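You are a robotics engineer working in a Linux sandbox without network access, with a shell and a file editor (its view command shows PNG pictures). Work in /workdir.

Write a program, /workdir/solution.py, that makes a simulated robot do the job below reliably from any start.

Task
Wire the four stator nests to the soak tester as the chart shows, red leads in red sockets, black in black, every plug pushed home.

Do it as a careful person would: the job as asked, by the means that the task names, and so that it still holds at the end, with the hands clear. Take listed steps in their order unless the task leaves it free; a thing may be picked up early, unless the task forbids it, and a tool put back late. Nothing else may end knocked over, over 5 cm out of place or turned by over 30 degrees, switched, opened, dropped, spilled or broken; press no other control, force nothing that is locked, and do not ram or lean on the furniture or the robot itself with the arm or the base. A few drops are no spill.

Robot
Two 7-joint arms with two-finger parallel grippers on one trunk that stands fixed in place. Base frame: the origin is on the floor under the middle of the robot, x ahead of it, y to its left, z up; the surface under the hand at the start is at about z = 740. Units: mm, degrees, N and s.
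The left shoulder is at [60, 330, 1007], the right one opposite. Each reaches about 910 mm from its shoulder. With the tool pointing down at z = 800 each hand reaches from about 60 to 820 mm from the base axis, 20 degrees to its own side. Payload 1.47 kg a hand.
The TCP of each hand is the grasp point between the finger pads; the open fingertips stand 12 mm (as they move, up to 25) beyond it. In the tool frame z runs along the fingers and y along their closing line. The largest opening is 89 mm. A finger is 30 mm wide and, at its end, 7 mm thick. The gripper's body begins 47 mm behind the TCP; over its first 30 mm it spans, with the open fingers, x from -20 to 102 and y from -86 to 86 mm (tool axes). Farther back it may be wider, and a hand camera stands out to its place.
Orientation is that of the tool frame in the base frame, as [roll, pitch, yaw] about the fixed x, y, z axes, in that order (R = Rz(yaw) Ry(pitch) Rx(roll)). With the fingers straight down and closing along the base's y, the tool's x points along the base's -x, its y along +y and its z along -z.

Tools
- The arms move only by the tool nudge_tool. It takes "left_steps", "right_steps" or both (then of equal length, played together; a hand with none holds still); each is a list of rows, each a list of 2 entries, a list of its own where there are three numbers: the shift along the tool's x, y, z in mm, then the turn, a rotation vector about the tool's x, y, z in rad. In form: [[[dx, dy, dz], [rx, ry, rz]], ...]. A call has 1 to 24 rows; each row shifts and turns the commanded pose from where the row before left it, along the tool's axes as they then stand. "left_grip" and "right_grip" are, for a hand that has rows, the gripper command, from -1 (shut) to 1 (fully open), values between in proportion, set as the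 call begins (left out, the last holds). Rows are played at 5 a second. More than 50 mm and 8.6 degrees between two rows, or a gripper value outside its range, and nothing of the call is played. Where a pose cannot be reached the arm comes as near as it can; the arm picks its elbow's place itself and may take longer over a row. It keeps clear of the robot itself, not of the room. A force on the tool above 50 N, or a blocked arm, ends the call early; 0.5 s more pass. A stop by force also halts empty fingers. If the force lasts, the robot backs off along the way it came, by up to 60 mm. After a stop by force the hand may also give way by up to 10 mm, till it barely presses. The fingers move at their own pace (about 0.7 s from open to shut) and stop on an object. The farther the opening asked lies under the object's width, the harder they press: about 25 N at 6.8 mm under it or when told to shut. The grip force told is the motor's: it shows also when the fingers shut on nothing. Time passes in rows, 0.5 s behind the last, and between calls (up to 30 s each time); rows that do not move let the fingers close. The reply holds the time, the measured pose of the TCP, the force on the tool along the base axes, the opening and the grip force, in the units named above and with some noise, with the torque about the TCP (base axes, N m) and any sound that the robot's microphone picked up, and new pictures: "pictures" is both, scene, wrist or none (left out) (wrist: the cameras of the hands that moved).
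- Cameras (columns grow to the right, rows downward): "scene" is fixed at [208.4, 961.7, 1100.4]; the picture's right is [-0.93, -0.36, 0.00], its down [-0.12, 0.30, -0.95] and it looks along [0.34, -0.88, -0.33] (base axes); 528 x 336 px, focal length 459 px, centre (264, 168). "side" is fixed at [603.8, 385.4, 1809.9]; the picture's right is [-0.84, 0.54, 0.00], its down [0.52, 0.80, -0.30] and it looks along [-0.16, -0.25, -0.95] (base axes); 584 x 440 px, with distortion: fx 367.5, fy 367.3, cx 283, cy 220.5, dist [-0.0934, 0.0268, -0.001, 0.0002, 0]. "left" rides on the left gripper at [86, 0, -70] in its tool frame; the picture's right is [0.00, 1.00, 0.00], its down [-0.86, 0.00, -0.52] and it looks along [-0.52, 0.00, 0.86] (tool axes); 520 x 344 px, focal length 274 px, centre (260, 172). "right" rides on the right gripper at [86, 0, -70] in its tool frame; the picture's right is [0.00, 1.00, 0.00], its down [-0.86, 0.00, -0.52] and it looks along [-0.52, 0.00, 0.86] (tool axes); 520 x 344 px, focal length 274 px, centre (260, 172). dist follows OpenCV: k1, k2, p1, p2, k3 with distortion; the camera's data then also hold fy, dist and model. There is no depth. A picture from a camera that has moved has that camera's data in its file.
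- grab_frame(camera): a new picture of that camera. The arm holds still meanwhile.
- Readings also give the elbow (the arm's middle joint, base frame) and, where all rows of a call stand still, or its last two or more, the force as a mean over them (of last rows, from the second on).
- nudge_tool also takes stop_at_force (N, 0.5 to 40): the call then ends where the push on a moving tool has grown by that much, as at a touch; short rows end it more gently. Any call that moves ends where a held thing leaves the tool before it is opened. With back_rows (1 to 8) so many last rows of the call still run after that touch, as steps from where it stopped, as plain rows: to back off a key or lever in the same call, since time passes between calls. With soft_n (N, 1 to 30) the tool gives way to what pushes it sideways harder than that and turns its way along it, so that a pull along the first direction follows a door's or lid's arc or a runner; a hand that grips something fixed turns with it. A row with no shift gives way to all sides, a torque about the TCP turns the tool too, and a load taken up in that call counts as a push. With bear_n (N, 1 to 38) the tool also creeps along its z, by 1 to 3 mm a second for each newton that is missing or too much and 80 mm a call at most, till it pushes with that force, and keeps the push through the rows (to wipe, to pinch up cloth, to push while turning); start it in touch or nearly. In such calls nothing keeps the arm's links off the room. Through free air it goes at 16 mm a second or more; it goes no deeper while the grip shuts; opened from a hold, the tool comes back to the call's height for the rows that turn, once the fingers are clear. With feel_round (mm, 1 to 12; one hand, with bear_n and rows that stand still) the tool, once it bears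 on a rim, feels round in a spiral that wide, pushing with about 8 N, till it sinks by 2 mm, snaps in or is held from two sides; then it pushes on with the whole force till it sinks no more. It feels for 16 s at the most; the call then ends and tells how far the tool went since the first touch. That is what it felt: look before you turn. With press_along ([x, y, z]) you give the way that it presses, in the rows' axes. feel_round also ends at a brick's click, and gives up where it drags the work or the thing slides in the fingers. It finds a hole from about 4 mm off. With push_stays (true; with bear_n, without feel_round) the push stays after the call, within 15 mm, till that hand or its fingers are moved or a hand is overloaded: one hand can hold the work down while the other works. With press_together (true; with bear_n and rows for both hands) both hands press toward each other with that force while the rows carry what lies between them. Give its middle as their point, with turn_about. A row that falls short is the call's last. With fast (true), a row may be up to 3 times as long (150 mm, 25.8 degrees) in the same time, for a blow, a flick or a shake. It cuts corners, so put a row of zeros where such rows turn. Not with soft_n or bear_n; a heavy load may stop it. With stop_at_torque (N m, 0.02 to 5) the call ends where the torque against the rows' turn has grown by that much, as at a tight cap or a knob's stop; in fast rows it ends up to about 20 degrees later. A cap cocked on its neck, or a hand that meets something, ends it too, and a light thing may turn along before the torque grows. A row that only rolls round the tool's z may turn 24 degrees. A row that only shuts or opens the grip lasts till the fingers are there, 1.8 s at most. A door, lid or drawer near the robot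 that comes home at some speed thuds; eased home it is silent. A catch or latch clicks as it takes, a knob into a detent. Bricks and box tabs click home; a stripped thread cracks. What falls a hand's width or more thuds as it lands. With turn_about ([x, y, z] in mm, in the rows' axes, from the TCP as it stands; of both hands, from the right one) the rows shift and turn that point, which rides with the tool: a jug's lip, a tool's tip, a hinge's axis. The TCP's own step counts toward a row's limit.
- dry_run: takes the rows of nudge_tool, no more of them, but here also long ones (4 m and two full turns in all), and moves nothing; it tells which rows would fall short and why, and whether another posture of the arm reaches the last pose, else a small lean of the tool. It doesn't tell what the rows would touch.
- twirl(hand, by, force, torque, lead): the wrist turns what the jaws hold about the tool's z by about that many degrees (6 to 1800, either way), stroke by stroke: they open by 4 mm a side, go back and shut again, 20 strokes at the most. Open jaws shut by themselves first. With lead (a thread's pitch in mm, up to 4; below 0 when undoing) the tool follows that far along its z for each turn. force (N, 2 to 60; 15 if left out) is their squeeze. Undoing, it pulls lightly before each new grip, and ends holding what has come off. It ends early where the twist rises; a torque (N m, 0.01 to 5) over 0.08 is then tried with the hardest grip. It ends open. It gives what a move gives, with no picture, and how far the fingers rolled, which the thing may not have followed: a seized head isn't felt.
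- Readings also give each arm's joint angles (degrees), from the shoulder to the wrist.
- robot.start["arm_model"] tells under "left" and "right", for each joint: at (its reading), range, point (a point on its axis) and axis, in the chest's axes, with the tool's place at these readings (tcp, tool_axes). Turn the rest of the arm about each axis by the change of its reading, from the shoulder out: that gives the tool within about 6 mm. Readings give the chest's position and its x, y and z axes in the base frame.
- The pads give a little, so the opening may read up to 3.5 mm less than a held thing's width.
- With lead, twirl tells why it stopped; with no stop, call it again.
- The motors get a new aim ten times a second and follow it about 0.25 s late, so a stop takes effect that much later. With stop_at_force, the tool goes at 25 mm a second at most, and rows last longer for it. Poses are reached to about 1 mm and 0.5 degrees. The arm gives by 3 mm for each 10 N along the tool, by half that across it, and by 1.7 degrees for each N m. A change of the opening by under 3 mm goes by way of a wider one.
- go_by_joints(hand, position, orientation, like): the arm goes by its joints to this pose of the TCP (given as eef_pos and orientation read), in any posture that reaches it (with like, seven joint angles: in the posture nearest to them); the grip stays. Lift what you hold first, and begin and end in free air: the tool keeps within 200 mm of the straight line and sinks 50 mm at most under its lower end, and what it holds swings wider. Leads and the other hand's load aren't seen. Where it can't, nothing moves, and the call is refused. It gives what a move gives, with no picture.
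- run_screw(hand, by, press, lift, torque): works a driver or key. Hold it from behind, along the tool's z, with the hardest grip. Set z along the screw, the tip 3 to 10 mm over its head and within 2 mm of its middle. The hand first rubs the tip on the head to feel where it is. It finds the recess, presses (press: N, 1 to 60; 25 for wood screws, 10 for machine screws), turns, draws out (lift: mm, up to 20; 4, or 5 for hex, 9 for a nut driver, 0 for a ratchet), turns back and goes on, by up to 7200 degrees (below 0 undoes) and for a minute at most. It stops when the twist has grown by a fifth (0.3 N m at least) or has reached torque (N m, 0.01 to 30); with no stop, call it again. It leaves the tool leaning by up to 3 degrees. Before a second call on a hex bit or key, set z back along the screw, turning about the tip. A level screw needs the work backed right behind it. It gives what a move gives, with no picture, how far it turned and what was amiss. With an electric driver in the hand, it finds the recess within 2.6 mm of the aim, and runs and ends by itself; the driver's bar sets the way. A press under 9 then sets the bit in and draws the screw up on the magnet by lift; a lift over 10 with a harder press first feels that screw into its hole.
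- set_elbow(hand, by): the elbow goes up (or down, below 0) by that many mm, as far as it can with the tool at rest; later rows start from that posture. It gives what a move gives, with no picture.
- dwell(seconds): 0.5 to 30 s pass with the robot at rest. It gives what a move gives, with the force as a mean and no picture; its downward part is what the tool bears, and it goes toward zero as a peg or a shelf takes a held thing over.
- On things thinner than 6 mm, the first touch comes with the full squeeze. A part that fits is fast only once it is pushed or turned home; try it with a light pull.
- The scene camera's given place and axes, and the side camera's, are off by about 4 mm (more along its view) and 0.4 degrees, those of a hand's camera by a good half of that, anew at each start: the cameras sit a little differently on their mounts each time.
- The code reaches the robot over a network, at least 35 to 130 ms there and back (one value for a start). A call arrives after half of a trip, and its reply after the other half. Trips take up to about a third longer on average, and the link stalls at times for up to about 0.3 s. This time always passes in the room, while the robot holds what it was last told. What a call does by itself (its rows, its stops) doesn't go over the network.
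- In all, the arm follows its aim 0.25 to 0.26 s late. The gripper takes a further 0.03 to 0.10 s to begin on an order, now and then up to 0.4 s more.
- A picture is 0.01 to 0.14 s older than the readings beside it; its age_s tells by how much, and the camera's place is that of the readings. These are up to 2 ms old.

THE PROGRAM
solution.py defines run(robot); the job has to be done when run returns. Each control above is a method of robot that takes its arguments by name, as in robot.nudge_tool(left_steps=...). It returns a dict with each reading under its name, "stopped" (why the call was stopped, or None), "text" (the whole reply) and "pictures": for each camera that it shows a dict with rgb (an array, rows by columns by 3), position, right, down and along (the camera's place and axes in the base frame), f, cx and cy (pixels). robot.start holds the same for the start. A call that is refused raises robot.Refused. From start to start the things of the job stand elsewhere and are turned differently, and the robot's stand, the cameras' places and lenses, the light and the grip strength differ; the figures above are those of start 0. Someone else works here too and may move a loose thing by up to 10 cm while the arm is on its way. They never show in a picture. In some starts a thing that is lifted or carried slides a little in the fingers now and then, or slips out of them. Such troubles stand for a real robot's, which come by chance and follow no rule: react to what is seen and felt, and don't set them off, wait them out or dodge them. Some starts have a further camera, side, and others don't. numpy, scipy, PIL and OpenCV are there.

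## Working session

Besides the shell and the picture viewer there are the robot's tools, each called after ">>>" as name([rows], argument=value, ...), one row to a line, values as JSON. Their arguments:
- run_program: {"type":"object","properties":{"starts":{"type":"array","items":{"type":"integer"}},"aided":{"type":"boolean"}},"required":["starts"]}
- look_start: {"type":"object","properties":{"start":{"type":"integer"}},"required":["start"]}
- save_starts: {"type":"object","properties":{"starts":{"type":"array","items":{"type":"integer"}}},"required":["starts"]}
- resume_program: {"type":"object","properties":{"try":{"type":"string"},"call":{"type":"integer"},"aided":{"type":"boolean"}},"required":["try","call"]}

Start 0 reads:
t: 0.0
left_eef_pos: [475.2, 191.8, 991.5]
left_orientation: [180.0, 0.0, -180.0]
left_ft_force: [-0.2, -0.3, 0.0]
left_moment: [0.03, 0.02, -0.02]
left_grip_width: 89.1
left_grip_force: 0.1
left_joint angles: [37.5, -7.4, -18.2, 120.5, -2.5, 66.5, -159.6]
left_elbow: [79.8, 335.4, 1302.7]
right_eef_pos: [365.3, -141.5, 1085.5]
right_orientation: [180.0, 0.0, -180.0]
right_ft_force: [0.1, 0.2, -0.3]
right_moment: [0.0, -0.01, 0.0]
right_grip_width: 88.6
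right_grip_force: 0.0
right_joint angles: [59.5, -25.2, -21.6, 119.9, -9.1, 83.9, -139.2]
right_elbow: [35.2, -411.3, 1294.9]
chest position: [0.1, 0.1, 1007.0]
chest axes: [[1.0, -0.0004, 0.0], [0.0004, 1.0, 0.0], [0.0, 0.0, 1.0]]
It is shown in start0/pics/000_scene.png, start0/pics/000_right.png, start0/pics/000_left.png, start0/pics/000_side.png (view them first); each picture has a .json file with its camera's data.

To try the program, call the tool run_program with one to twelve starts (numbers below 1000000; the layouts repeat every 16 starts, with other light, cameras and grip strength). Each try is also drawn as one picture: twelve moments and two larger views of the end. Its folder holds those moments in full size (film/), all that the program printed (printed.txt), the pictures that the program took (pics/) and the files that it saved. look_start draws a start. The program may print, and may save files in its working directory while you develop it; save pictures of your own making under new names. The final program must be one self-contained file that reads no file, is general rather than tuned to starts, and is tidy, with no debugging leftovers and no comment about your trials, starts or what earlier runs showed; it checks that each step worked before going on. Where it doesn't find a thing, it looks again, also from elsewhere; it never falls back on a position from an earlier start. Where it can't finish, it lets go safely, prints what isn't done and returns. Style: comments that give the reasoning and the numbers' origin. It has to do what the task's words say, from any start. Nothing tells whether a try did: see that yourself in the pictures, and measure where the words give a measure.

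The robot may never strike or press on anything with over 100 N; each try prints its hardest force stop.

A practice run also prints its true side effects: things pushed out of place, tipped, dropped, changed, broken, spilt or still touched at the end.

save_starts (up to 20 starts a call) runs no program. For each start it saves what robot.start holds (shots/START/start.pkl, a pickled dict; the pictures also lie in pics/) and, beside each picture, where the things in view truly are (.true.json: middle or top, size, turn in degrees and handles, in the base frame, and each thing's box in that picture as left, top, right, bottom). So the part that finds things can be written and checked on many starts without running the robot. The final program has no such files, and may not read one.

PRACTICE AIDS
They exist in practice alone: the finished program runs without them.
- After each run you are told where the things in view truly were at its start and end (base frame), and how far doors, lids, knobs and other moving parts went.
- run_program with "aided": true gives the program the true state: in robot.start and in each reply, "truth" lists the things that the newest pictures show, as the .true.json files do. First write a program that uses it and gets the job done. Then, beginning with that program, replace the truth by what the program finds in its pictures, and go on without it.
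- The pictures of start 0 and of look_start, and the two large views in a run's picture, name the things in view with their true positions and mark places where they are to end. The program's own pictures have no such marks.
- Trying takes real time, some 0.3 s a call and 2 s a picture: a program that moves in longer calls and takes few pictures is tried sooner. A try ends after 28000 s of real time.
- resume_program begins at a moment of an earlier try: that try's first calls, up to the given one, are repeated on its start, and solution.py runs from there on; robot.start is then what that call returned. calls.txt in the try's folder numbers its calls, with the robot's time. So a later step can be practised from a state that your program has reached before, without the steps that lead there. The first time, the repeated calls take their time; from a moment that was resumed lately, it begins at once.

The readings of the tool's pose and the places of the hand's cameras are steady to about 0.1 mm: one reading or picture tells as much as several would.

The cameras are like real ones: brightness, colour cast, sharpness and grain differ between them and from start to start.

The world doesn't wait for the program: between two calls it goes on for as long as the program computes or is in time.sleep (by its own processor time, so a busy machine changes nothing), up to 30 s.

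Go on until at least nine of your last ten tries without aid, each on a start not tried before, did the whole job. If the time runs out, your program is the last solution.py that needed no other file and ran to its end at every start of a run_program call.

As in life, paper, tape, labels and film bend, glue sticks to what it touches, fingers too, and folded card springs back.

```bash
cd /workdir; ls -laR . | head -60; cat start0/pics/*.json; nproc; free -g; python3 --version
```

```text
.:
total 16
drwxr-xr-x  4 agent agent 4096 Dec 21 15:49 .
drwxr-xr-x 22 root  root  4096 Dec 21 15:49 ..
drwxr-xr-x  2 agent agent 4096 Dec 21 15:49 pics
drwxr-xr-x  3 agent agent 4096 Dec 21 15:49 start0

./pics:
total 8
drwxr-xr-x 2 agent agent 4096 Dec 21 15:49 .
drwxr-xr-x 4 agent agent 4096 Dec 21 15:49 ..

./start0:
total 12
drwxr-xr-x 3 agent agent 4096 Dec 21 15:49 .
drwxr-xr-x 4 agent agent 4096 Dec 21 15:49 ..
drwxr-xr-x 2 agent agent 4096 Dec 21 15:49 pics

./start0/pics:
total 1136
drwxr-xr-x 2 agent agent   4096 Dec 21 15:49 .
drwxr-xr-x 3 agent agent   4096 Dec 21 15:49 ..
-rw-r--r-- 1 agent agent    191 Jan  1  1970 000_left.json
-rw-r--r-- 1 agent agent 258862 Jan  1  1970 000_left.png
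-rw-r--r-- 1 agent agent    193 Jan  1  1970 000_right.json
-rw-r--r-- 1 agent agent 230004 Jan  1  1970 000_right.png
-rw-r--r-- 1 agent agent    196 Jan  1  1970 000_scene.json
-rw-r--r-- 1 agent agent 256694 Jan  1  1970 000_scene.png
-rw-r--r-- 1 agent agent    272 Jan  1  1970 000_side.json
-rw-r--r-- 1 agent agent 381424 Jan  1  1970 000_side.png
{"position": [390.3, 190.8, 1062.4], "right": [0.0027, 1.0, 0.0003], "down": [0.856, -0.0024, 0.517], "along": [0.5169, -0.0012, -0.856], "f": 274.1, "cx": 260.0, "cy": 172.0, "age_s": 0.041}{"position": [278.8, -141.6, 1155.9], "right": [0.0027, 1.0, 0.0006], "down": [0.8559, -0.0027, 0.517], "along": [0.517, -0.0009, -0.8559], "f": 274.1, "cx": 260.0, "cy": 172.0, "age_s": 0.031}{"position": [208.4, 961.7, 1100.4], "right": [-0.9324, -0.3615, 0.0], "down": [-0.1175, 0.3031, -0.9457], "along": [0.3419, -0.8817, -0.325], "f": 459.2, "cx": 264.0, "cy": 168.0, "age_s": 0.025}{"position": [603.8, 385.4, 1809.9], "right": [-0.8415, 0.5403, 0.0], "down": [0.5159, 0.8035, -0.2971], "along": [-0.1605, -0.25, -0.9548], "f": 367.5, "cx": 283.0, "cy": 220.5, "fy": 367.3, "dist": [-0.0934, 0.0268, -0.001, 0.0002, 0], "model": "radial", "age_s": 0.043}2
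               total        used        free      shared  buff/cache   available
Mem:               3           0           3           0           0           3
Swap:              0           0           0
Python 3.13.15
```

View /workdir/start0/pics/000_scene.png

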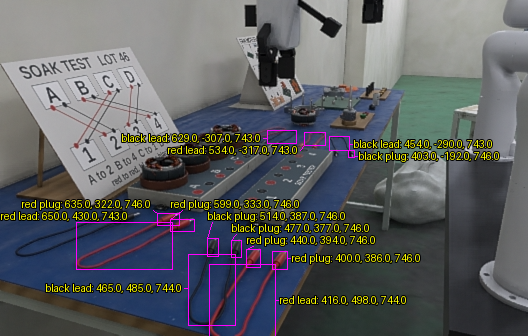

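View /workdir/start0/pics/000_right.png

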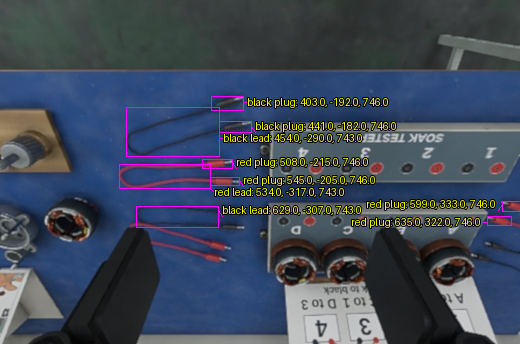

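View /workdir/start0/pics/000_left.png

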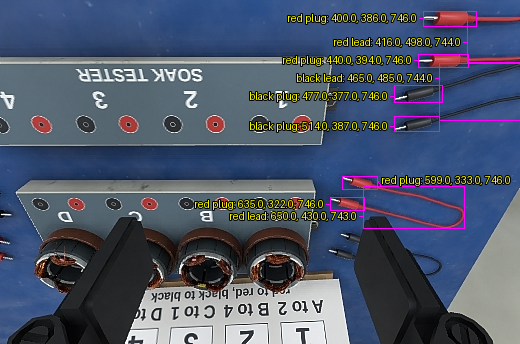

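View /workdir/start0/pics/000_side.png

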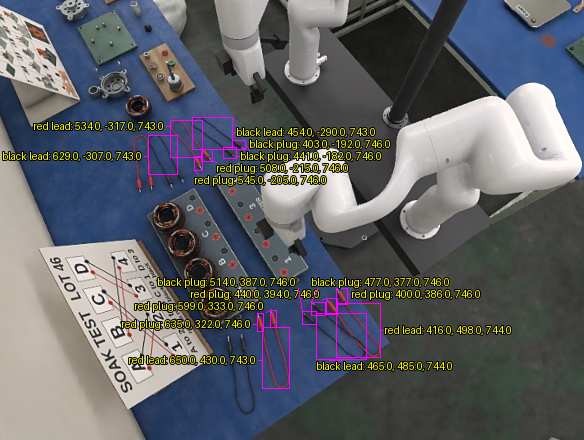

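>>> save_starts(starts=[0,1,2,3,4,5,6,7,8,9,10,11,12,13,14,15])

```text
shots/0: start.pkl, pics/000_scene.true.json, pics/000_right.true.json, pics/000_left.true.json, pics/000_side.true.json
shots/1: start.pkl, pics/000_scene.true.json, pics/000_right.true.json, pics/000_left.true.json, pics/000_side.true.json
shots/2: start.pkl, pics/000_scene.true.json, pics/000_right.true.json, pics/000_left.true.json, pics/000_side.true.json
shots/3: start.pkl, pics/000_scene.true.json, pics/000_right.true.json, pics/000_left.true.json, pics/000_side.true.json
shots/4: start.pkl, pics/000_scene.true.json, pics/000_right.true.json, pics/000_left.true.json, pics/000_side.true.json
shots/5: start.pkl, pics/000_scene.true.json, pics/000_right.true.json, pics/000_left.true.json, pics/000_side.true.json
shots/6: start.pkl, pics/000_scene.true.json, pics/000_right.true.json, pics/000_left.true.json, pics/000_side.true.json
shots/7: start.pkl, pics/000_scene.true.json, pics/000_right.true.json, pics/000_left.true.json, pics/000_side.true.json
shots/8: start.pkl, pics/000_scene.true.json, pics/000_right.true.json, pics/000_left.true.json, pics/000_side.true.json
shots/9: start.pkl, pics/000_scene.true.json, pics/000_right.true.json, pics/000_left.true.json, pics/000_side.true.json
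shots/10: start.pkl, pics/000_scene.true.json, pics/000_right.true.json, pics/000_left.true.json, pics/000_side.true.json
shots/11: start.pkl, pics/000_scene.true.json, pics/000_right.true.json, pics/000_left.true.json, pics/000_side.true.json
shots/12: start.pkl, pics/000_scene.true.json, pics/000_right.true.json, pics/000_left.true.json, pics/000_side.true.json
shots/13: start.pkl, pics/000_scene.true.json, pics/000_right.true.json, pics/000_left.true.json, pics/000_side.true.json
shots/14: start.pkl, pics/000_scene.true.json, pics/000_right.true.json, pics/000_left.true.json, pics/000_side.true.json
shots/15: start.pkl, pics/000_scene.true.json, pics/000_right.true.json, pics/000_left.true.json, pics/000_side.true.json
```

```bash
cd /workdir; ls -R shots/0 shots/1; for f in shots/0/pics/*.true.json; do echo $f; cat $f; echo; done; python3 -c "
import pickle
d=pickle.load(open('shots/0/start.pkl','rb'))
for k,v in d.items():
    if k!='pictures': print(k,':',v)
for k,v in d['pictures'].items(): print(k,{a:(b if a!='rgb' else b.shape) for a,b in v.items()})
"; pip list 2>/dev/null
```

```text
shots/0:
pics
start.pkl

shots/0/pics:
000_left.json
000_left.png
000_left.true.json
000_right.json
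000_right.png
000_right.true.json
000_scene.json
000_scene.png
000_scene.true.json
000_side.json
000_side.png
000_side.true.json

shots/1:
pics
start.pkl

shots/1/pics:
000_left.json
000_left.png
000_left.true.json
000_right.json
000_right.png
000_right.true.json
000_scene.json
000_scene.png
000_scene.true.json
000_side.json
000_side.png
000_side.true.json
shots/0/pics/000_left.true.json
{"time_s": 0.0, "things": [{"name": "red lead", "centre": [416.0, 498.0, 744.0], "corners": [[401.0, 410.0, 746.0], [440.0, 418.0, 746.0], [422.0, 571.0, 747.0], [396.0, 569.0, 743.0]], "top_z": 747.0, "box": [467, 17, 520, 62]}, {"name": "red plug", "centre": [400.0, 386.0, 746.0], "size": [12.0, 12.0, 52.0], "yaw": 178.0, "tilt": 90, "foot_top_z": [739.0, 753.0], "box": [423, 11, 476, 26]}, {"name": "red plug", "centre": [440.0, 394.0, 746.0], "size": [12.0, 12.0, 52.0], "yaw": -180.0, "tilt": 90, "foot_top_z": [739.0, 753.0], "box": [418, 54, 468, 67]}, {"name": "black lead", "centre": [454.0, -290.0, 743.0], "corners": [[462.0, -360.0, 742.0], [492.0, -351.0, 742.0], [447.0, -206.0, 746.0], [411.0, -215.0, 746.0]], "top_z": 746.0}, {"name": "black plug", "centre": [403.0, -192.0, 746.0], "size": [12.0, 12.0, 52.0], "yaw": 13.0, "tilt": 90, "foot_top_z": [740.0, 753.0]}, {"name": "black plug", "centre": [441.0, -182.0, 746.0], "size": [12.0, 12.0, 52.0], "yaw": -159.0, "tilt": 90, "foot_top_z": [740.0, 752.0]}, {"name": "red lead", "centre": [534.0, -317.0, 743.0], "corners": [[528.0, -387.0, 742.0], [556.0, -382.0, 742.0], [543.0, -229.0, 746.0], [511.0, -239.0, 746.0]], "top_z": 746.0}, {"name": "red plug", "centre": [508.0, -215.0, 746.0], "size": [12.0, 12.0, 52.0], "yaw": -151.0, "tilt": 90, "foot_top_z": [740.0, 752.0]}, {"name": "red plug", "centre": [545.0, -205.0, 746.0], "size":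 [12.0, 12.0, 52.0], "yaw": -6.0, "tilt": 90, "foot_top_z": [740.0, 753.0]}, {"name": "black lead", "centre": [465.0, 485.0, 744.0], "corners": [[470.0, 400.0, 746.0], [507.0, 410.0, 746.0], [454.0, 556.0, 742.0], [429.0, 545.0, 743.0]], "top_z": 746.0, "box": [439, 63, 520, 120]}, {"name": "black plug", "centre": [477.0, 377.0, 746.0], "size": [12.0, 12.0, 52.0], "yaw": 16.0, "tilt": 90, "foot_top_z": [740.0, 753.0], "box": [394, 85, 442, 102]}, {"name": "black plug", "centre": [514.0, 387.0, 746.0], "size": [12.0, 12.0, 52.0], "yaw": 17.0, "tilt": 90, "foot_top_z": [740.0, 753.0], "box": [394, 116, 439, 131]}, {"name": "red lead", "centre": [650.0, 430.0, 743.0], "corners": [[643.0, 345.0, 746.0], [686.0, 494.0, 742.0], [657.0, 502.0, 742.0], [606.0, 356.0, 746.0]], "top_z": 746.0, "box": [363, 186, 464, 228]}, {"name": "red plug", "centre": [599.0, 333.0, 746.0], "size": [12.0, 12.0, 52.0], "yaw": -12.0, "tilt": 90, "foot_top_z": [740.0, 753.0], "box": [342, 176, 377, 189]}, {"name": "red plug", "centre": [635.0, 322.0, 746.0], "size": [12.0, 12.0, 52.0], "yaw": 98.0, "tilt": 90, "foot_top_z": [740.0, 752.0], "box": [330, 197, 364, 210]}, {"name": "black lead", "centre": [629.0, -307.0, 743.0], "corners": [[641.0, -379.0, 742.0], [652.0, -224.0, 746.0], [614.0, -222.0, 746.0], [613.0, -375.0, 742.0]], "top_z": 746.0}]}
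shots/0/pics/000_right.true.json
{"time_s": 0.0, "things": [{"name": "red lead", "centre": [416.0, 498.0, 744.0], "corners": [[401.0, 410.0, 746.0], [440.0, 418.0, 746.0], [422.0, 571.0, 747.0], [396.0, 569.0, 743.0]], "top_z": 747.0}, {"name": "red plug", "centre": [400.0, 386.0, 746.0], "size": [12.0, 12.0, 52.0], "yaw": 178.0, "tilt": 90, "foot_top_z": [739.0, 753.0]}, {"name": "red plug", "centre": [440.0, 394.0, 746.0], "size": [12.0, 12.0, 52.0], "yaw": -180.0, "tilt": 90, "foot_top_z": [739.0, 753.0]}, {"name": "black lead", "centre": [454.0, -290.0, 743.0], "corners": [[462.0, -360.0, 742.0], [492.0, -351.0, 742.0], [447.0, -206.0, 746.0], [411.0, -215.0, 746.0]], "top_z": 746.0, "box": [126, 107, 219, 156]}, {"name": "black plug", "centre": [403.0, -192.0, 746.0], "size": [12.0, 12.0, 52.0], "yaw": 13.0, "tilt": 90, "foot_top_z": [740.0, 753.0], "box": [211, 96, 243, 110]}, {"name": "black plug", "centre": [441.0, -182.0, 746.0], "size": [12.0, 12.0, 52.0], "yaw": -159.0, "tilt": 90, "foot_top_z": [740.0, 752.0], "box": [219, 121, 251, 132]}, {"name": "red lead", "centre": [534.0, -317.0, 743.0], "corners": [[528.0, -387.0, 742.0], [556.0, -382.0, 742.0], [543.0, -229.0, 746.0], [511.0, -239.0, 746.0]], "top_z": 746.0, "box": [119, 164, 210, 188]}, {"name": "red plug", "centre": [508.0, -215.0, 746.0], "size": [12.0, 12.0, 52.0], "yaw": -151.0, "tilt": 90, "foot_top_z": [740.0, 752.0], "box": [202, 159, 232, 168]}, {"name": "red plug", "centre": [545.0, -205.0, 746.0], "size": [12.0, 12.0, 52.0], "yaw": -6.0, "tilt": 90, "foot_top_z": [740.0, 753.0], "box": [210, 177, 239, 185]}, {"name": "black lead", "centre": [465.0, 485.0, 744.0], "corners": [[470.0, 400.0, 746.0], [507.0, 410.0, 746.0], [454.0, 556.0, 742.0], [429.0, 545.0, 743.0]], "top_z": 746.0}, {"name":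 "black plug", "centre": [477.0, 377.0, 746.0], "size": [12.0, 12.0, 52.0], "yaw": 16.0, "tilt": 90, "foot_top_z": [740.0, 753.0]}, {"name": "black plug", "centre": [514.0, 387.0, 746.0], "size": [12.0, 12.0, 52.0], "yaw": 17.0, "tilt": 90, "foot_top_z": [740.0, 753.0]}, {"name": "red lead", "centre": [650.0, 430.0, 743.0], "corners": [[643.0, 345.0, 746.0], [686.0, 494.0, 742.0], [657.0, 502.0, 742.0], [606.0, 356.0, 746.0]], "top_z": 746.0}, {"name": "red plug", "centre": [599.0, 333.0, 746.0], "size": [12.0, 12.0, 52.0], "yaw": -12.0, "tilt": 90, "foot_top_z": [740.0, 753.0], "box": [502, 201, 520, 211]}, {"name": "red plug", "centre": [635.0, 322.0, 746.0], "size": [12.0, 12.0, 52.0], "yaw": 98.0, "tilt": 90, "foot_top_z": [740.0, 752.0], "box": [487, 216, 511, 225]}, {"name": "black lead", "centre": [629.0, -307.0, 743.0], "corners": [[641.0, -379.0, 742.0], [652.0, -224.0, 746.0], [614.0, -222.0, 746.0], [613.0, -375.0, 742.0]], "top_z": 746.0, "box": [136, 206, 218, 227]}]}
shots/0/pics/000_scene.true.json
{"time_s": 0.0, "things": [{"name": "red lead", "centre": [416.0, 498.0, 744.0], "corners": [[401.0, 410.0, 746.0], [440.0, 418.0, 746.0], [422.0, 571.0, 747.0], [396.0, 569.0, 743.0]], "top_z": 747.0, "box": [209, 264, 275, 336]}, {"name": "red plug", "centre": [400.0, 386.0, 746.0], "size": [12.0, 12.0, 52.0], "yaw": 178.0, "tilt": 90, "foot_top_z": [739.0, 753.0], "box": [272, 251, 287, 269]}, {"name": "red plug", "centre": [440.0, 394.0, 746.0], "size": [12.0, 12.0, 52.0], "yaw": -180.0, "tilt": 90, "foot_top_z": [739.0, 753.0], "box": [246, 249, 260, 267]}, {"name": "black lead", "centre": [454.0, -290.0, 743.0], "corners": [[462.0, -360.0, 742.0], [492.0, -351.0, 742.0], [447.0, -206.0, 746.0], [411.0, -215.0, 746.0]], "top_z": 746.0, "box": [329, 136, 349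, 150]}, {"name": "black plug", "centre": [403.0, -192.0, 746.0], "size": [12.0, 12.0, 52.0], "yaw": 13.0, "tilt": 90, "foot_top_z": [740.0, 753.0], "box": [348, 150, 354, 157]}, {"name": "black plug", "centre": [441.0, -182.0, 746.0], "size": [12.0, 12.0, 52.0], "yaw": -159.0, "tilt": 90, "foot_top_z": [740.0, 752.0]}, {"name": "red lead", "centre": [534.0, -317.0, 743.0], "corners": [[528.0, -387.0, 742.0], [556.0, -382.0, 742.0], [543.0, -229.0, 746.0], [511.0, -239.0, 746.0]], "top_z": 746.0, "box": [304, 132, 325, 145]}, {"name": "red plug", "centre": [508.0, -215.0, 746.0], "size": [12.0, 12.0, 52.0], "yaw": -151.0, "tilt": 90, "foot_top_z": [740.0, 752.0]}, {"name": "red plug", "centre": [545.0, -205.0, 746.0], "size": [12.0, 12.0, 52.0], "yaw": -6.0, "tilt": 90, "foot_top_z": [740.0, 753.0]}, {"name": "black lead", "centre": [465.0, 485.0, 744.0], "corners": [[470.0, 400.0, 746.0], [507.0, 410.0, 746.0], [454.0, 556.0, 742.0], [429.0, 545.0, 743.0]], "top_z": 746.0, "box": [188, 254, 235, 325]}, {"name": "black plug", "centre": [477.0, 377.0, 746.0], "size": [12.0, 12.0, 52.0], "yaw": 16.0, "tilt": 90, "foot_top_z": [740.0, 753.0], "box": [231, 240, 241, 257]}, {"name": "black plug", "centre": [514.0, 387.0, 746.0], "size": [12.0, 12.0, 52.0], "yaw": 17.0, "tilt": 90, "foot_top_z": [740.0, 753.0], "box": [207, 238, 218, 256]}, {"name": "red lead", "centre": [650.0, 430.0, 743.0], "corners": [[643.0, 345.0, 746.0], [686.0, 494.0, 742.0], [657.0, 502.0, 742.0], [606.0, 356.0, 746.0]], "top_z": 746.0, "box": [76, 222, 172, 269]}, {"name": "red plug", "centre": [599.0, 333.0, 746.0], "size": [12.0, 12.0, 52.0], "yaw": -12.0, "tilt": 90, "foot_top_z": [740.0, 753.0], "box": [170, 219, 194, 231]}, {"name": "red plug", "centre": [635.0, 322.0, 746.0], "size": [12.0, 12.0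, 52.0], "yaw": 98.0, "tilt": 90, "foot_top_z": [740.0, 752.0], "box": [157, 213, 179, 225]}, {"name": "black lead", "centre": [629.0, -307.0, 743.0], "corners": [[641.0, -379.0, 742.0], [652.0, -224.0, 746.0], [614.0, -222.0, 746.0], [613.0, -375.0, 742.0]], "top_z": 746.0, "box": [267, 130, 296, 143]}]}
shots/0/pics/000_side.true.json
{"time_s": 0.0, "things": [{"name": "red lead", "centre": [416.0, 498.0, 744.0], "corners": [[401.0, 410.0, 746.0], [440.0, 418.0, 746.0], [422.0, 571.0, 747.0], [396.0, 569.0, 743.0]], "top_z": 747.0, "box": [336, 303, 380, 357]}, {"name": "red plug", "centre": [400.0, 386.0, 746.0], "size": [12.0, 12.0, 52.0], "yaw": 178.0, "tilt": 90, "foot_top_z": [739.0, 753.0], "box": [336, 288, 347, 304]}, {"name": "red plug", "centre": [440.0, 394.0, 746.0], "size": [12.0, 12.0, 52.0], "yaw": -180.0, "tilt": 90, "foot_top_z": [739.0, 753.0], "box": [326, 298, 337, 314]}, {"name": "black lead", "centre": [454.0, -290.0, 743.0], "corners": [[462.0, -360.0, 742.0], [492.0, -351.0, 742.0], [447.0, -206.0, 746.0], [411.0, -215.0, 746.0]], "top_z": 746.0, "box": [192, 117, 232, 149]}, {"name": "black plug", "centre": [403.0, -192.0, 746.0], "size": [12.0, 12.0, 52.0], "yaw": 13.0, "tilt": 90, "foot_top_z": [740.0, 753.0], "box": [232, 140, 245, 149]}, {"name": "black plug", "centre": [441.0, -182.0, 746.0], "size": [12.0, 12.0, 52.0], "yaw": -159.0, "tilt": 90, "foot_top_z": [740.0, 752.0], "box": [223, 147, 236, 158]}, {"name": "red lead", "centre": [534.0, -317.0, 743.0], "corners": [[528.0, -387.0, 742.0], [556.0, -382.0, 742.0], [543.0, -229.0, 746.0], [511.0, -239.0, 746.0]], "top_z": 746.0, "box": [170, 120, 202, 157]}, {"name": "red plug", "centre": [508.0, -215.0, 746.0], "size": [12.0, 12.0, 52.0], "yaw": -151.0, "tilt": 90, "foot_top_z": [740.0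, 752.0], "box": [201, 149, 212, 161]}, {"name": "red plug", "centre": [545.0, -205.0, 746.0], "size": [12.0, 12.0, 52.0], "yaw": -6.0, "tilt": 90, "foot_top_z": [740.0, 753.0], "box": [194, 156, 202, 170]}, {"name": "black lead", "centre": [465.0, 485.0, 744.0], "corners": [[470.0, 400.0, 746.0], [507.0, 410.0, 746.0], [454.0, 556.0, 742.0], [429.0, 545.0, 743.0]], "top_z": 746.0, "box": [316, 313, 366, 359]}, {"name": "black plug", "centre": [477.0, 377.0, 746.0], "size": [12.0, 12.0, 52.0], "yaw": 16.0, "tilt": 90, "foot_top_z": [740.0, 753.0], "box": [311, 302, 325, 315]}, {"name": "black plug", "centre": [514.0, 387.0, 746.0], "size": [12.0, 12.0, 52.0], "yaw": 17.0, "tilt": 90, "foot_top_z": [740.0, 753.0], "box": [302, 311, 316, 324]}, {"name": "red lead", "centre": [650.0, 430.0, 743.0], "corners": [[643.0, 345.0, 746.0], [686.0, 494.0, 742.0], [657.0, 502.0, 742.0], [606.0, 356.0, 746.0]], "top_z": 746.0, "box": [262, 327, 289, 388]}, {"name": "red plug", "centre": [599.0, 333.0, 746.0], "size": [12.0, 12.0, 52.0], "yaw": -12.0, "tilt": 90, "foot_top_z": [740.0, 753.0], "box": [270, 310, 276, 327]}, {"name": "red plug", "centre": [635.0, 322.0, 746.0], "size": [12.0, 12.0, 52.0], "yaw": 98.0, "tilt": 90, "foot_top_z": [740.0, 752.0], "box": [257, 313, 263, 331]}, {"name": "black lead", "centre": [629.0, -307.0, 743.0], "corners": [[641.0, -379.0, 742.0], [652.0, -224.0, 746.0], [614.0, -222.0, 746.0], [613.0, -375.0, 742.0]], "top_z": 746.0, "box": [148, 135, 177, 174]}]}
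stopped : None
text : t: 0.0
left_eef_pos: [475.2, 191.8, 991.5]
left_orientation: [180.0, 0.0, -180.0]
left_ft_force: [-0.2, -0.3, 0.0]
left_moment: [0.03, 0.02, -0.02]
left_grip_width: 89.1
left_grip_force: 0.1
left_joint angles: [37.5, -7.4, -18.2, 120.5, -2.5, 66.5, -159.6]
left_elbow: [79.8, 335.4, 1302.7]
right_eef_pos: [365.3, -141.5, 1085.5]
right_orientation: [180.0, 0.0, -180.0]
right_ft_force: [0.1, 0.2, -0.3]
right_moment: [0.0, -0.01, 0.0]
right_grip_width: 88.6
right_grip_force: 0.0
right_joint angles: [59.5, -25.2, -21.6, 119.9, -9.1, 83.9, -139.2]
right_elbow: [35.2, -411.3, 1294.9]
chest position: [0.1, 0.1, 1007.0]
chest axes: [[1.0, -0.0004, 0.0], [0.0004, 1.0, 0.0], [0.0, 0.0, 1.0]]
t : 0.0
left_eef_pos : [475.2, 191.8, 991.5]
left_orientation : [180.0, 0.0, -180.0]
left_ft_force : [-0.2, -0.3, 0.0]
left_moment : [0.03, 0.02, -0.02]
left_grip_width : 89.1
left_grip_force : 0.1
left_joint angles : [37.5, -7.4, -18.2, 120.5, -2.5, 66.5, -159.6]
left_elbow : [79.8, 335.4, 1302.7]
right_eef_pos : [365.3, -141.5, 1085.5]
right_orientation : [180.0, 0.0, -180.0]
right_ft_force : [0.1, 0.2, -0.3]
right_moment : [0.0, -0.01, 0.0]
right_grip_width : 88.6
right_grip_force : 0.0
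right_joint angles : [59.5, -25.2, -21.6, 119.9, -9.1, 83.9, -139.2]
right_elbow : [35.2, -411.3, 1294.9]
chest position : [0.1, 0.1, 1007.0]
chest axes : [[1.0, -0.0004, 0.0], [0.0004, 1.0, 0.0], [0.0, 0.0, 1.0]]
arm_model : {'left': {'at': [37.53, -7.37, -18.22, 120.52, -2.5, 66.5, -159.57], 'range': [[-175.0, 175.0], [-116.0, 118.0], [-175.0, 175.0], [-3.0, 181.0], [-175.0, 175.0], [-95.0, 178.0], [-175.0, 175.0]], 'point': [[60.0, 330.0, 0.0], [60.0, 330.0, 0.0], [30.2, 352.9, 290.6], [79.4, 335.8, 297.0], [403.8, 218.4, 231.4], [403.8, 218.4, 231.4], [475.0, 191.9, 134.4]], 'axis': [[0.0, 0.0, -1.0], [0.6091, 0.7931, 0.0], [0.1017, -0.0781, -0.9917], [0.3327, 0.9422, -0.0401], [-0.8593, 0.3204, 0.3987], [0.3493, 0.937, -0.0001], [0.0, 0.0001, 1.0]], 'slides': [False, False, False, False, False, False, False], 'tcp': [475.0, 191.9, -15.4], 'tool_axes': [[-1.0, 0.0003, 0.0], [0.0003, 1.0, -0.0001], [0.0, -0.0001, -1.0]]}, 'right': {'at': [59.45, -25.21, -21.55, 119.87, -9.06, 83.86, -139.21], 'range': [[-175.0, 175.0], [-116.0, 118.0], [-175.0, 175.0], [-3.0, 181.0], [-175.0, 175.0], [-95.0, 178.0], [-175.0, 175.0]], 'point': [[60.0, -330.0, 0.0], [60.0, -330.0, 0.0], [-3.4, -437.5, 265.1], [35.6, -409.3, 285.9], [307.7, -190.8, 325.3], [307.7, -190.8, 325.3], [365.3, -141.2, 228.3]], 'axis': [[0.0, 0.0, 1.0], [-0.8612, 0.5082, 0.0], [-0.2165, -0.3669, 0.9047], [-0.6321, 0.7589, 0.1565], [0.753, 0.6492, -0.107], [-0.653, 0.7574, -0.0001], [0.0, -0.0001, -1.0]], 'slides': [False, False, False, False, False, False, False], 'tcp': [365.3, -141.2, 78.5], 'tool_axes': [[-1.0, 0.0003, 0.0], [0.0003, 1.0, -0.0001], [0.0, -0.0001, -1.0]]}}
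scene {'position': array([ 208.4,  961.7, 1100.4]), 'right': array([-0.9324, -0.3615,  0.    ]), 'down': array([-0.1175,  0.3031, -0.9457]), 'along': array([ 0.3419, -0.8817, -0.325 ]), 'f': 459.2, 'cx': 264.0, 'cy': 168.0, 'age_s': 0.025, 'rgb': (336, 528, 3)}
right {'position': array([ 278.8, -141.6, 1155.9]), 'right': array([2.7e-03, 1.0e+00, 6.0e-04]), 'down': array([ 0.8559, -0.0027,  0.517 ]), 'along': array([ 0.517 , -0.0009, -0.8559]), 'f': 274.1, 'cx': 260.0, 'cy': 172.0, 'age_s': 0.031, 'rgb': (344, 520, 3)}
left {'position': array([ 390.3,  190.8, 1062.4]), 'right': array([2.7e-03, 1.0e+00, 3.0e-04]), 'down': array([ 0.856 , -0.0024,  0.517 ]), 'along': array([ 0.5169, -0.0012, -0.856 ]), 'f': 274.1, 'cx': 260.0, 'cy': 172.0, 'age_s': 0.041, 'rgb': (344, 520, 3)}
side {'position': array([ 603.8,  385.4, 1809.9]), 'right': array([-0.8415,  0.5403,  0.    ]), 'down': array([ 0.5159,  0.8035, -0.2971]), 'along': array([-0.1605, -0.25  , -0.9548]), 'f': 367.5, 'cx': 283.0, 'cy': 220.5, 'fy': 367.3, 'dist': array([-0.0934,  0.0268, -0.001 ,  0.0002,  0.    ]), 'model': 'radial', 'age_s': 0.043, 'rgb': (440, 584, 3)}
```

```bash
cd /workdir; mkdir -p dev out; cat > dev/sheet.py <<'E'
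import pickle,cv2,numpy as np,sys
def load(s): return pickle.load(open(f'/workdir/shots/{s}/start.pkl','rb'))
for g in range(4):
    rows=[]
    for s in range(g*4,g*4+4):
        d=load(s); r=[]
        for c in ['left','right','scene']:
            im=d['pictures'][c]['rgb']; h,w=im.shape[:2]
            o=np.zeros((350,540,3),np.uint8); o[:min(h,350),:min(w,540)]=im[:350,:540]; 
            cv2.putText(o,f'{s} {c}',(5,20),0,0.6,(255,255,0),2); r.append(o)
        rows.append(np.hstack(r))
        print(s,d['left_eef_pos'],d['left_orientation'],d['right_eef_pos'],d['right_orientation'],d['chest position'],{c:(p['rgb'].shape,p['f']) for c,p in d['pictures'].items()}, d['pictures']['scene']['position'])
    cv2.imwrite(f'/workdir/out/sheet{g}.png',np.vstack(rows)[:,:,::-1])
E
python3 dev/sheet.py; python3 -c "import cv2,scipy,numpy,PIL;print(cv2.__version__,scipy.__version__,numpy.__version__,PIL.__version__)"; python3 -c "import torch"; python3 -c "import mujoco"; python3 -c "import matplotlib";python3 -c "import sklearn"; which gcc g++; fc-list | head
```

```text
0 [475.2, 191.8, 991.5] [180.0, 0.0, -180.0] [365.3, -141.5, 1085.5] [180.0, 0.0, -180.0] [0.1, 0.1, 1007.0] {'scene': ((336, 528, 3), 459.2), 'right': ((344, 520, 3), 274.1), 'left': ((344, 520, 3), 274.1), 'side': ((440, 584, 3), 367.5)} [ 208.4  961.7 1100.4]
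1 [403.7, 226.5, 1080.6] [-180.0, 0.0, -180.0] [419.6, -195.5, 1061.9] [180.0, 0.1, 179.9] [0.0, -0.1, 1006.9] {'scene': ((336, 528, 3), 461.6), 'right': ((344, 520, 3), 274.1), 'left': ((344, 520, 3), 274.1), 'side': ((440, 584, 3), 406.9)} [ 133.6 -727.3 1150.2]
2 [454.0, 89.8, 1038.6] [180.0, 0.0, -180.0] [440.4, -237.8, 1073.1] [180.0, 0.0, 179.9] [0.2, 0.0, 1007.1] {'scene': ((336, 528, 3), 461.6), 'right': ((344, 520, 3), 274.1), 'left': ((344, 520, 3), 274.1), 'side': ((440, 584, 3), 401.5)} [ -60.1 -708.2 1116.4]
3 [456.4, 277.0, 1030.5] [-180.0, 0.0, -180.0] [445.5, -124.4, 1016.0] [-180.0, 0.0, -180.0] [-0.0, -0.0, 1007.1] {'scene': ((336, 528, 3), 447.9), 'right': ((344, 520, 3), 274.1), 'left': ((344, 520, 3), 274.1), 'side': ((440, 584, 3), 387.2)} [ -99.4  793.  1215.1]
4 [338.5, 617.8, 1095.0] [180.0, 0.0, -180.0] [370.8, -125.5, 1071.0] [-180.0, 0.0, 179.9] [0.1, 0.1, 1007.0] {'scene': ((336, 528, 3), 395.5), 'right': ((344, 520, 3), 274.1), 'left': ((344, 520, 3), 274.1), 'side': ((440, 584, 3), 432.0)} [ 236.4 -769.8 1155.3]
5 [434.7, 158.5, 1071.1] [180.0, 0.0, 180.0] [427.4, -177.6, 1079.4] [180.0, 0.1, 179.9] [-0.0, 0.1, 1006.7] {'scene': ((336, 528, 3), 445.8), 'right': ((344, 520, 3), 274.1), 'left': ((344, 520, 3), 274.1), 'side': ((440, 584, 3), 330.8)} [ 229.5  893.7 1135. ]
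6 [399.9, 233.1, 1085.6] [-180.0, 0.1, 180.0] [449.3, -110.8, 1001.9] [180.0, 0.0, 180.0] [0.0, 0.1, 1006.9] {'scene': ((336, 528, 3), 461.6), 'right': ((344, 520, 3), 274.1), 'left': ((344, 520, 3), 274.1), 'side': ((440, 584, 3), 332.4)} [  67.6  903.  1137.6]
7 [442.2, 136.3, 1063.6] [-180.0, 0.0, 179.9] [380.7, -262.8, 1070.8] [180.0, 0.0, 180.0] [0.1, 0.0, 1006.9] {'scene': ((336, 528, 3), 297.1), 'right': ((344, 520, 3), 274.1), 'left': ((344, 520, 3), 274.1), 'side': ((440, 584, 3), 554.4)} [ 657.2 -284.1 1822. ]
8 [442.0, 240.5, 1056.5] [180.0, 0.0, 180.0] [432.6, -164.3, 1022.8] [180.0, 0.0, 180.0] [0.1, -0.1, 1007.0] {'scene': ((336, 528, 3), 461.6), 'right': ((344, 520, 3), 274.1), 'left': ((344, 520, 3), 274.1), 'side': ((440, 584, 3), 460.4)} [ 166.4  981.4 1173.9]
9 [397.1, 237.7, 1095.2] [179.9, 0.0, 179.9] [565.5, -263.1, 999.5] [-180.0, 0.1, 179.9] [0.0, 0.1, 1007.0] {'scene': ((336, 528, 3), 461.6), 'right': ((344, 520, 3), 274.1), 'left': ((344, 520, 3), 274.1), 'side': ((440, 584, 3), 554.4)} [ 269.9 -788.5 1288.9]
10 [401.8, 229.6, 1055.1] [180.0, 0.0, 179.9] [436.5, -154.2, 988.2] [180.0, 0.0, 180.0] [0.1, -0.1, 1007.2] {'scene': ((336, 528, 3), 461.6), 'right': ((344, 520, 3), 274.1), 'left': ((344, 520, 3), 274.1), 'side': ((440, 584, 3), 537.4)} [ -38.4  828.2 1115.3]
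11 [423.0, 187.6, 1045.1] [-180.0, 0.0, 180.0] [417.2, -200.6, 1075.7] [180.0, 0.0, 179.9] [-0.1, -0.1, 1006.9] {'scene': ((336, 528, 3), 455.9), 'right': ((344, 520, 3), 274.1), 'left': ((344, 520, 3), 274.1), 'side': ((440, 584, 3), 391.2)} [ 130.8 -724.2 1178.6]
12 [500.9, 308.2, 1031.1] [180.0, 0.1, -180.0] [421.0, -191.8, 1015.9] [180.0, 0.0, -180.0] [-0.1, -0.0, 1007.0] {'scene': ((336, 528, 3), 461.6), 'right': ((344, 520, 3), 274.1), 'left': ((344, 520, 3), 274.1), 'side': ((440, 584, 3), 398.5)} [  71.3 -783.2 1135.5]
13 [428.4, 175.1, 1069.0] [180.0, 0.0, 180.0] [444.2, -129.0, 1025.5] [-180.0, 0.0, 180.0] [0.1, 0.1, 1007.0] {'scene': ((336, 528, 3), 461.6), 'right': ((344, 520, 3), 274.1), 'left': ((344, 520, 3), 274.1), 'side': ((440, 584, 3), 393.7)} [ 249.2 -786.6 1197.4]
14 [429.0, 174.0, 1025.9] [-180.0, 0.0, 180.0] [410.5, -213.6, 1078.4] [-180.0, 0.0, 179.9] [-0.0, 0.0, 1007.2] {'scene': ((336, 528, 3), 456.2), 'right': ((344, 520, 3), 274.1), 'left': ((344, 520, 3), 274.1), 'side': ((440, 584, 3), 367.8)} [ 261.4 -854.5 1272.3]
15 [434.5, 159.5, 1039.3] [180.0, 0.0, -180.0] [428.6, -174.6, 1045.5] [-180.0, 0.1, 179.9] [-0.1, -0.0, 1007.0] {'scene': ((336, 528, 3), 427.7), 'right': ((344, 520, 3), 274.1), 'left': ((344, 520, 3), 274.1), 'side': ((440, 584, 3), 468.5)} [ 160.  -762.5 1143.3]
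4.12.0 1.16.1 2.3.5 12.3.0Traceback (most recent call last):
  File "<string>", line 1, in <module>
    import torch
ModuleNotFoundError: No module named 'torch'
Traceback (most recent call last):
  File "<string>", line 1, in <module>
    import matplotlib
ModuleNotFoundError: No module named 'matplotlib'
Traceback (most recent call last):
  File "<string>", line 1, in <module>
    import sklearn
ModuleNotFoundError: No module named 'sklearn'
which: no gcc in (/usr/local/sbin:/usr/local/bin:/usr/sbin:/usr/bin:/sbin:/bin)
which: no g++ in (/usr/local/sbin:/usr/local/bin:/usr/sbin:/usr/bin:/sbin:/bin)
bash: fc-list: command not found
```

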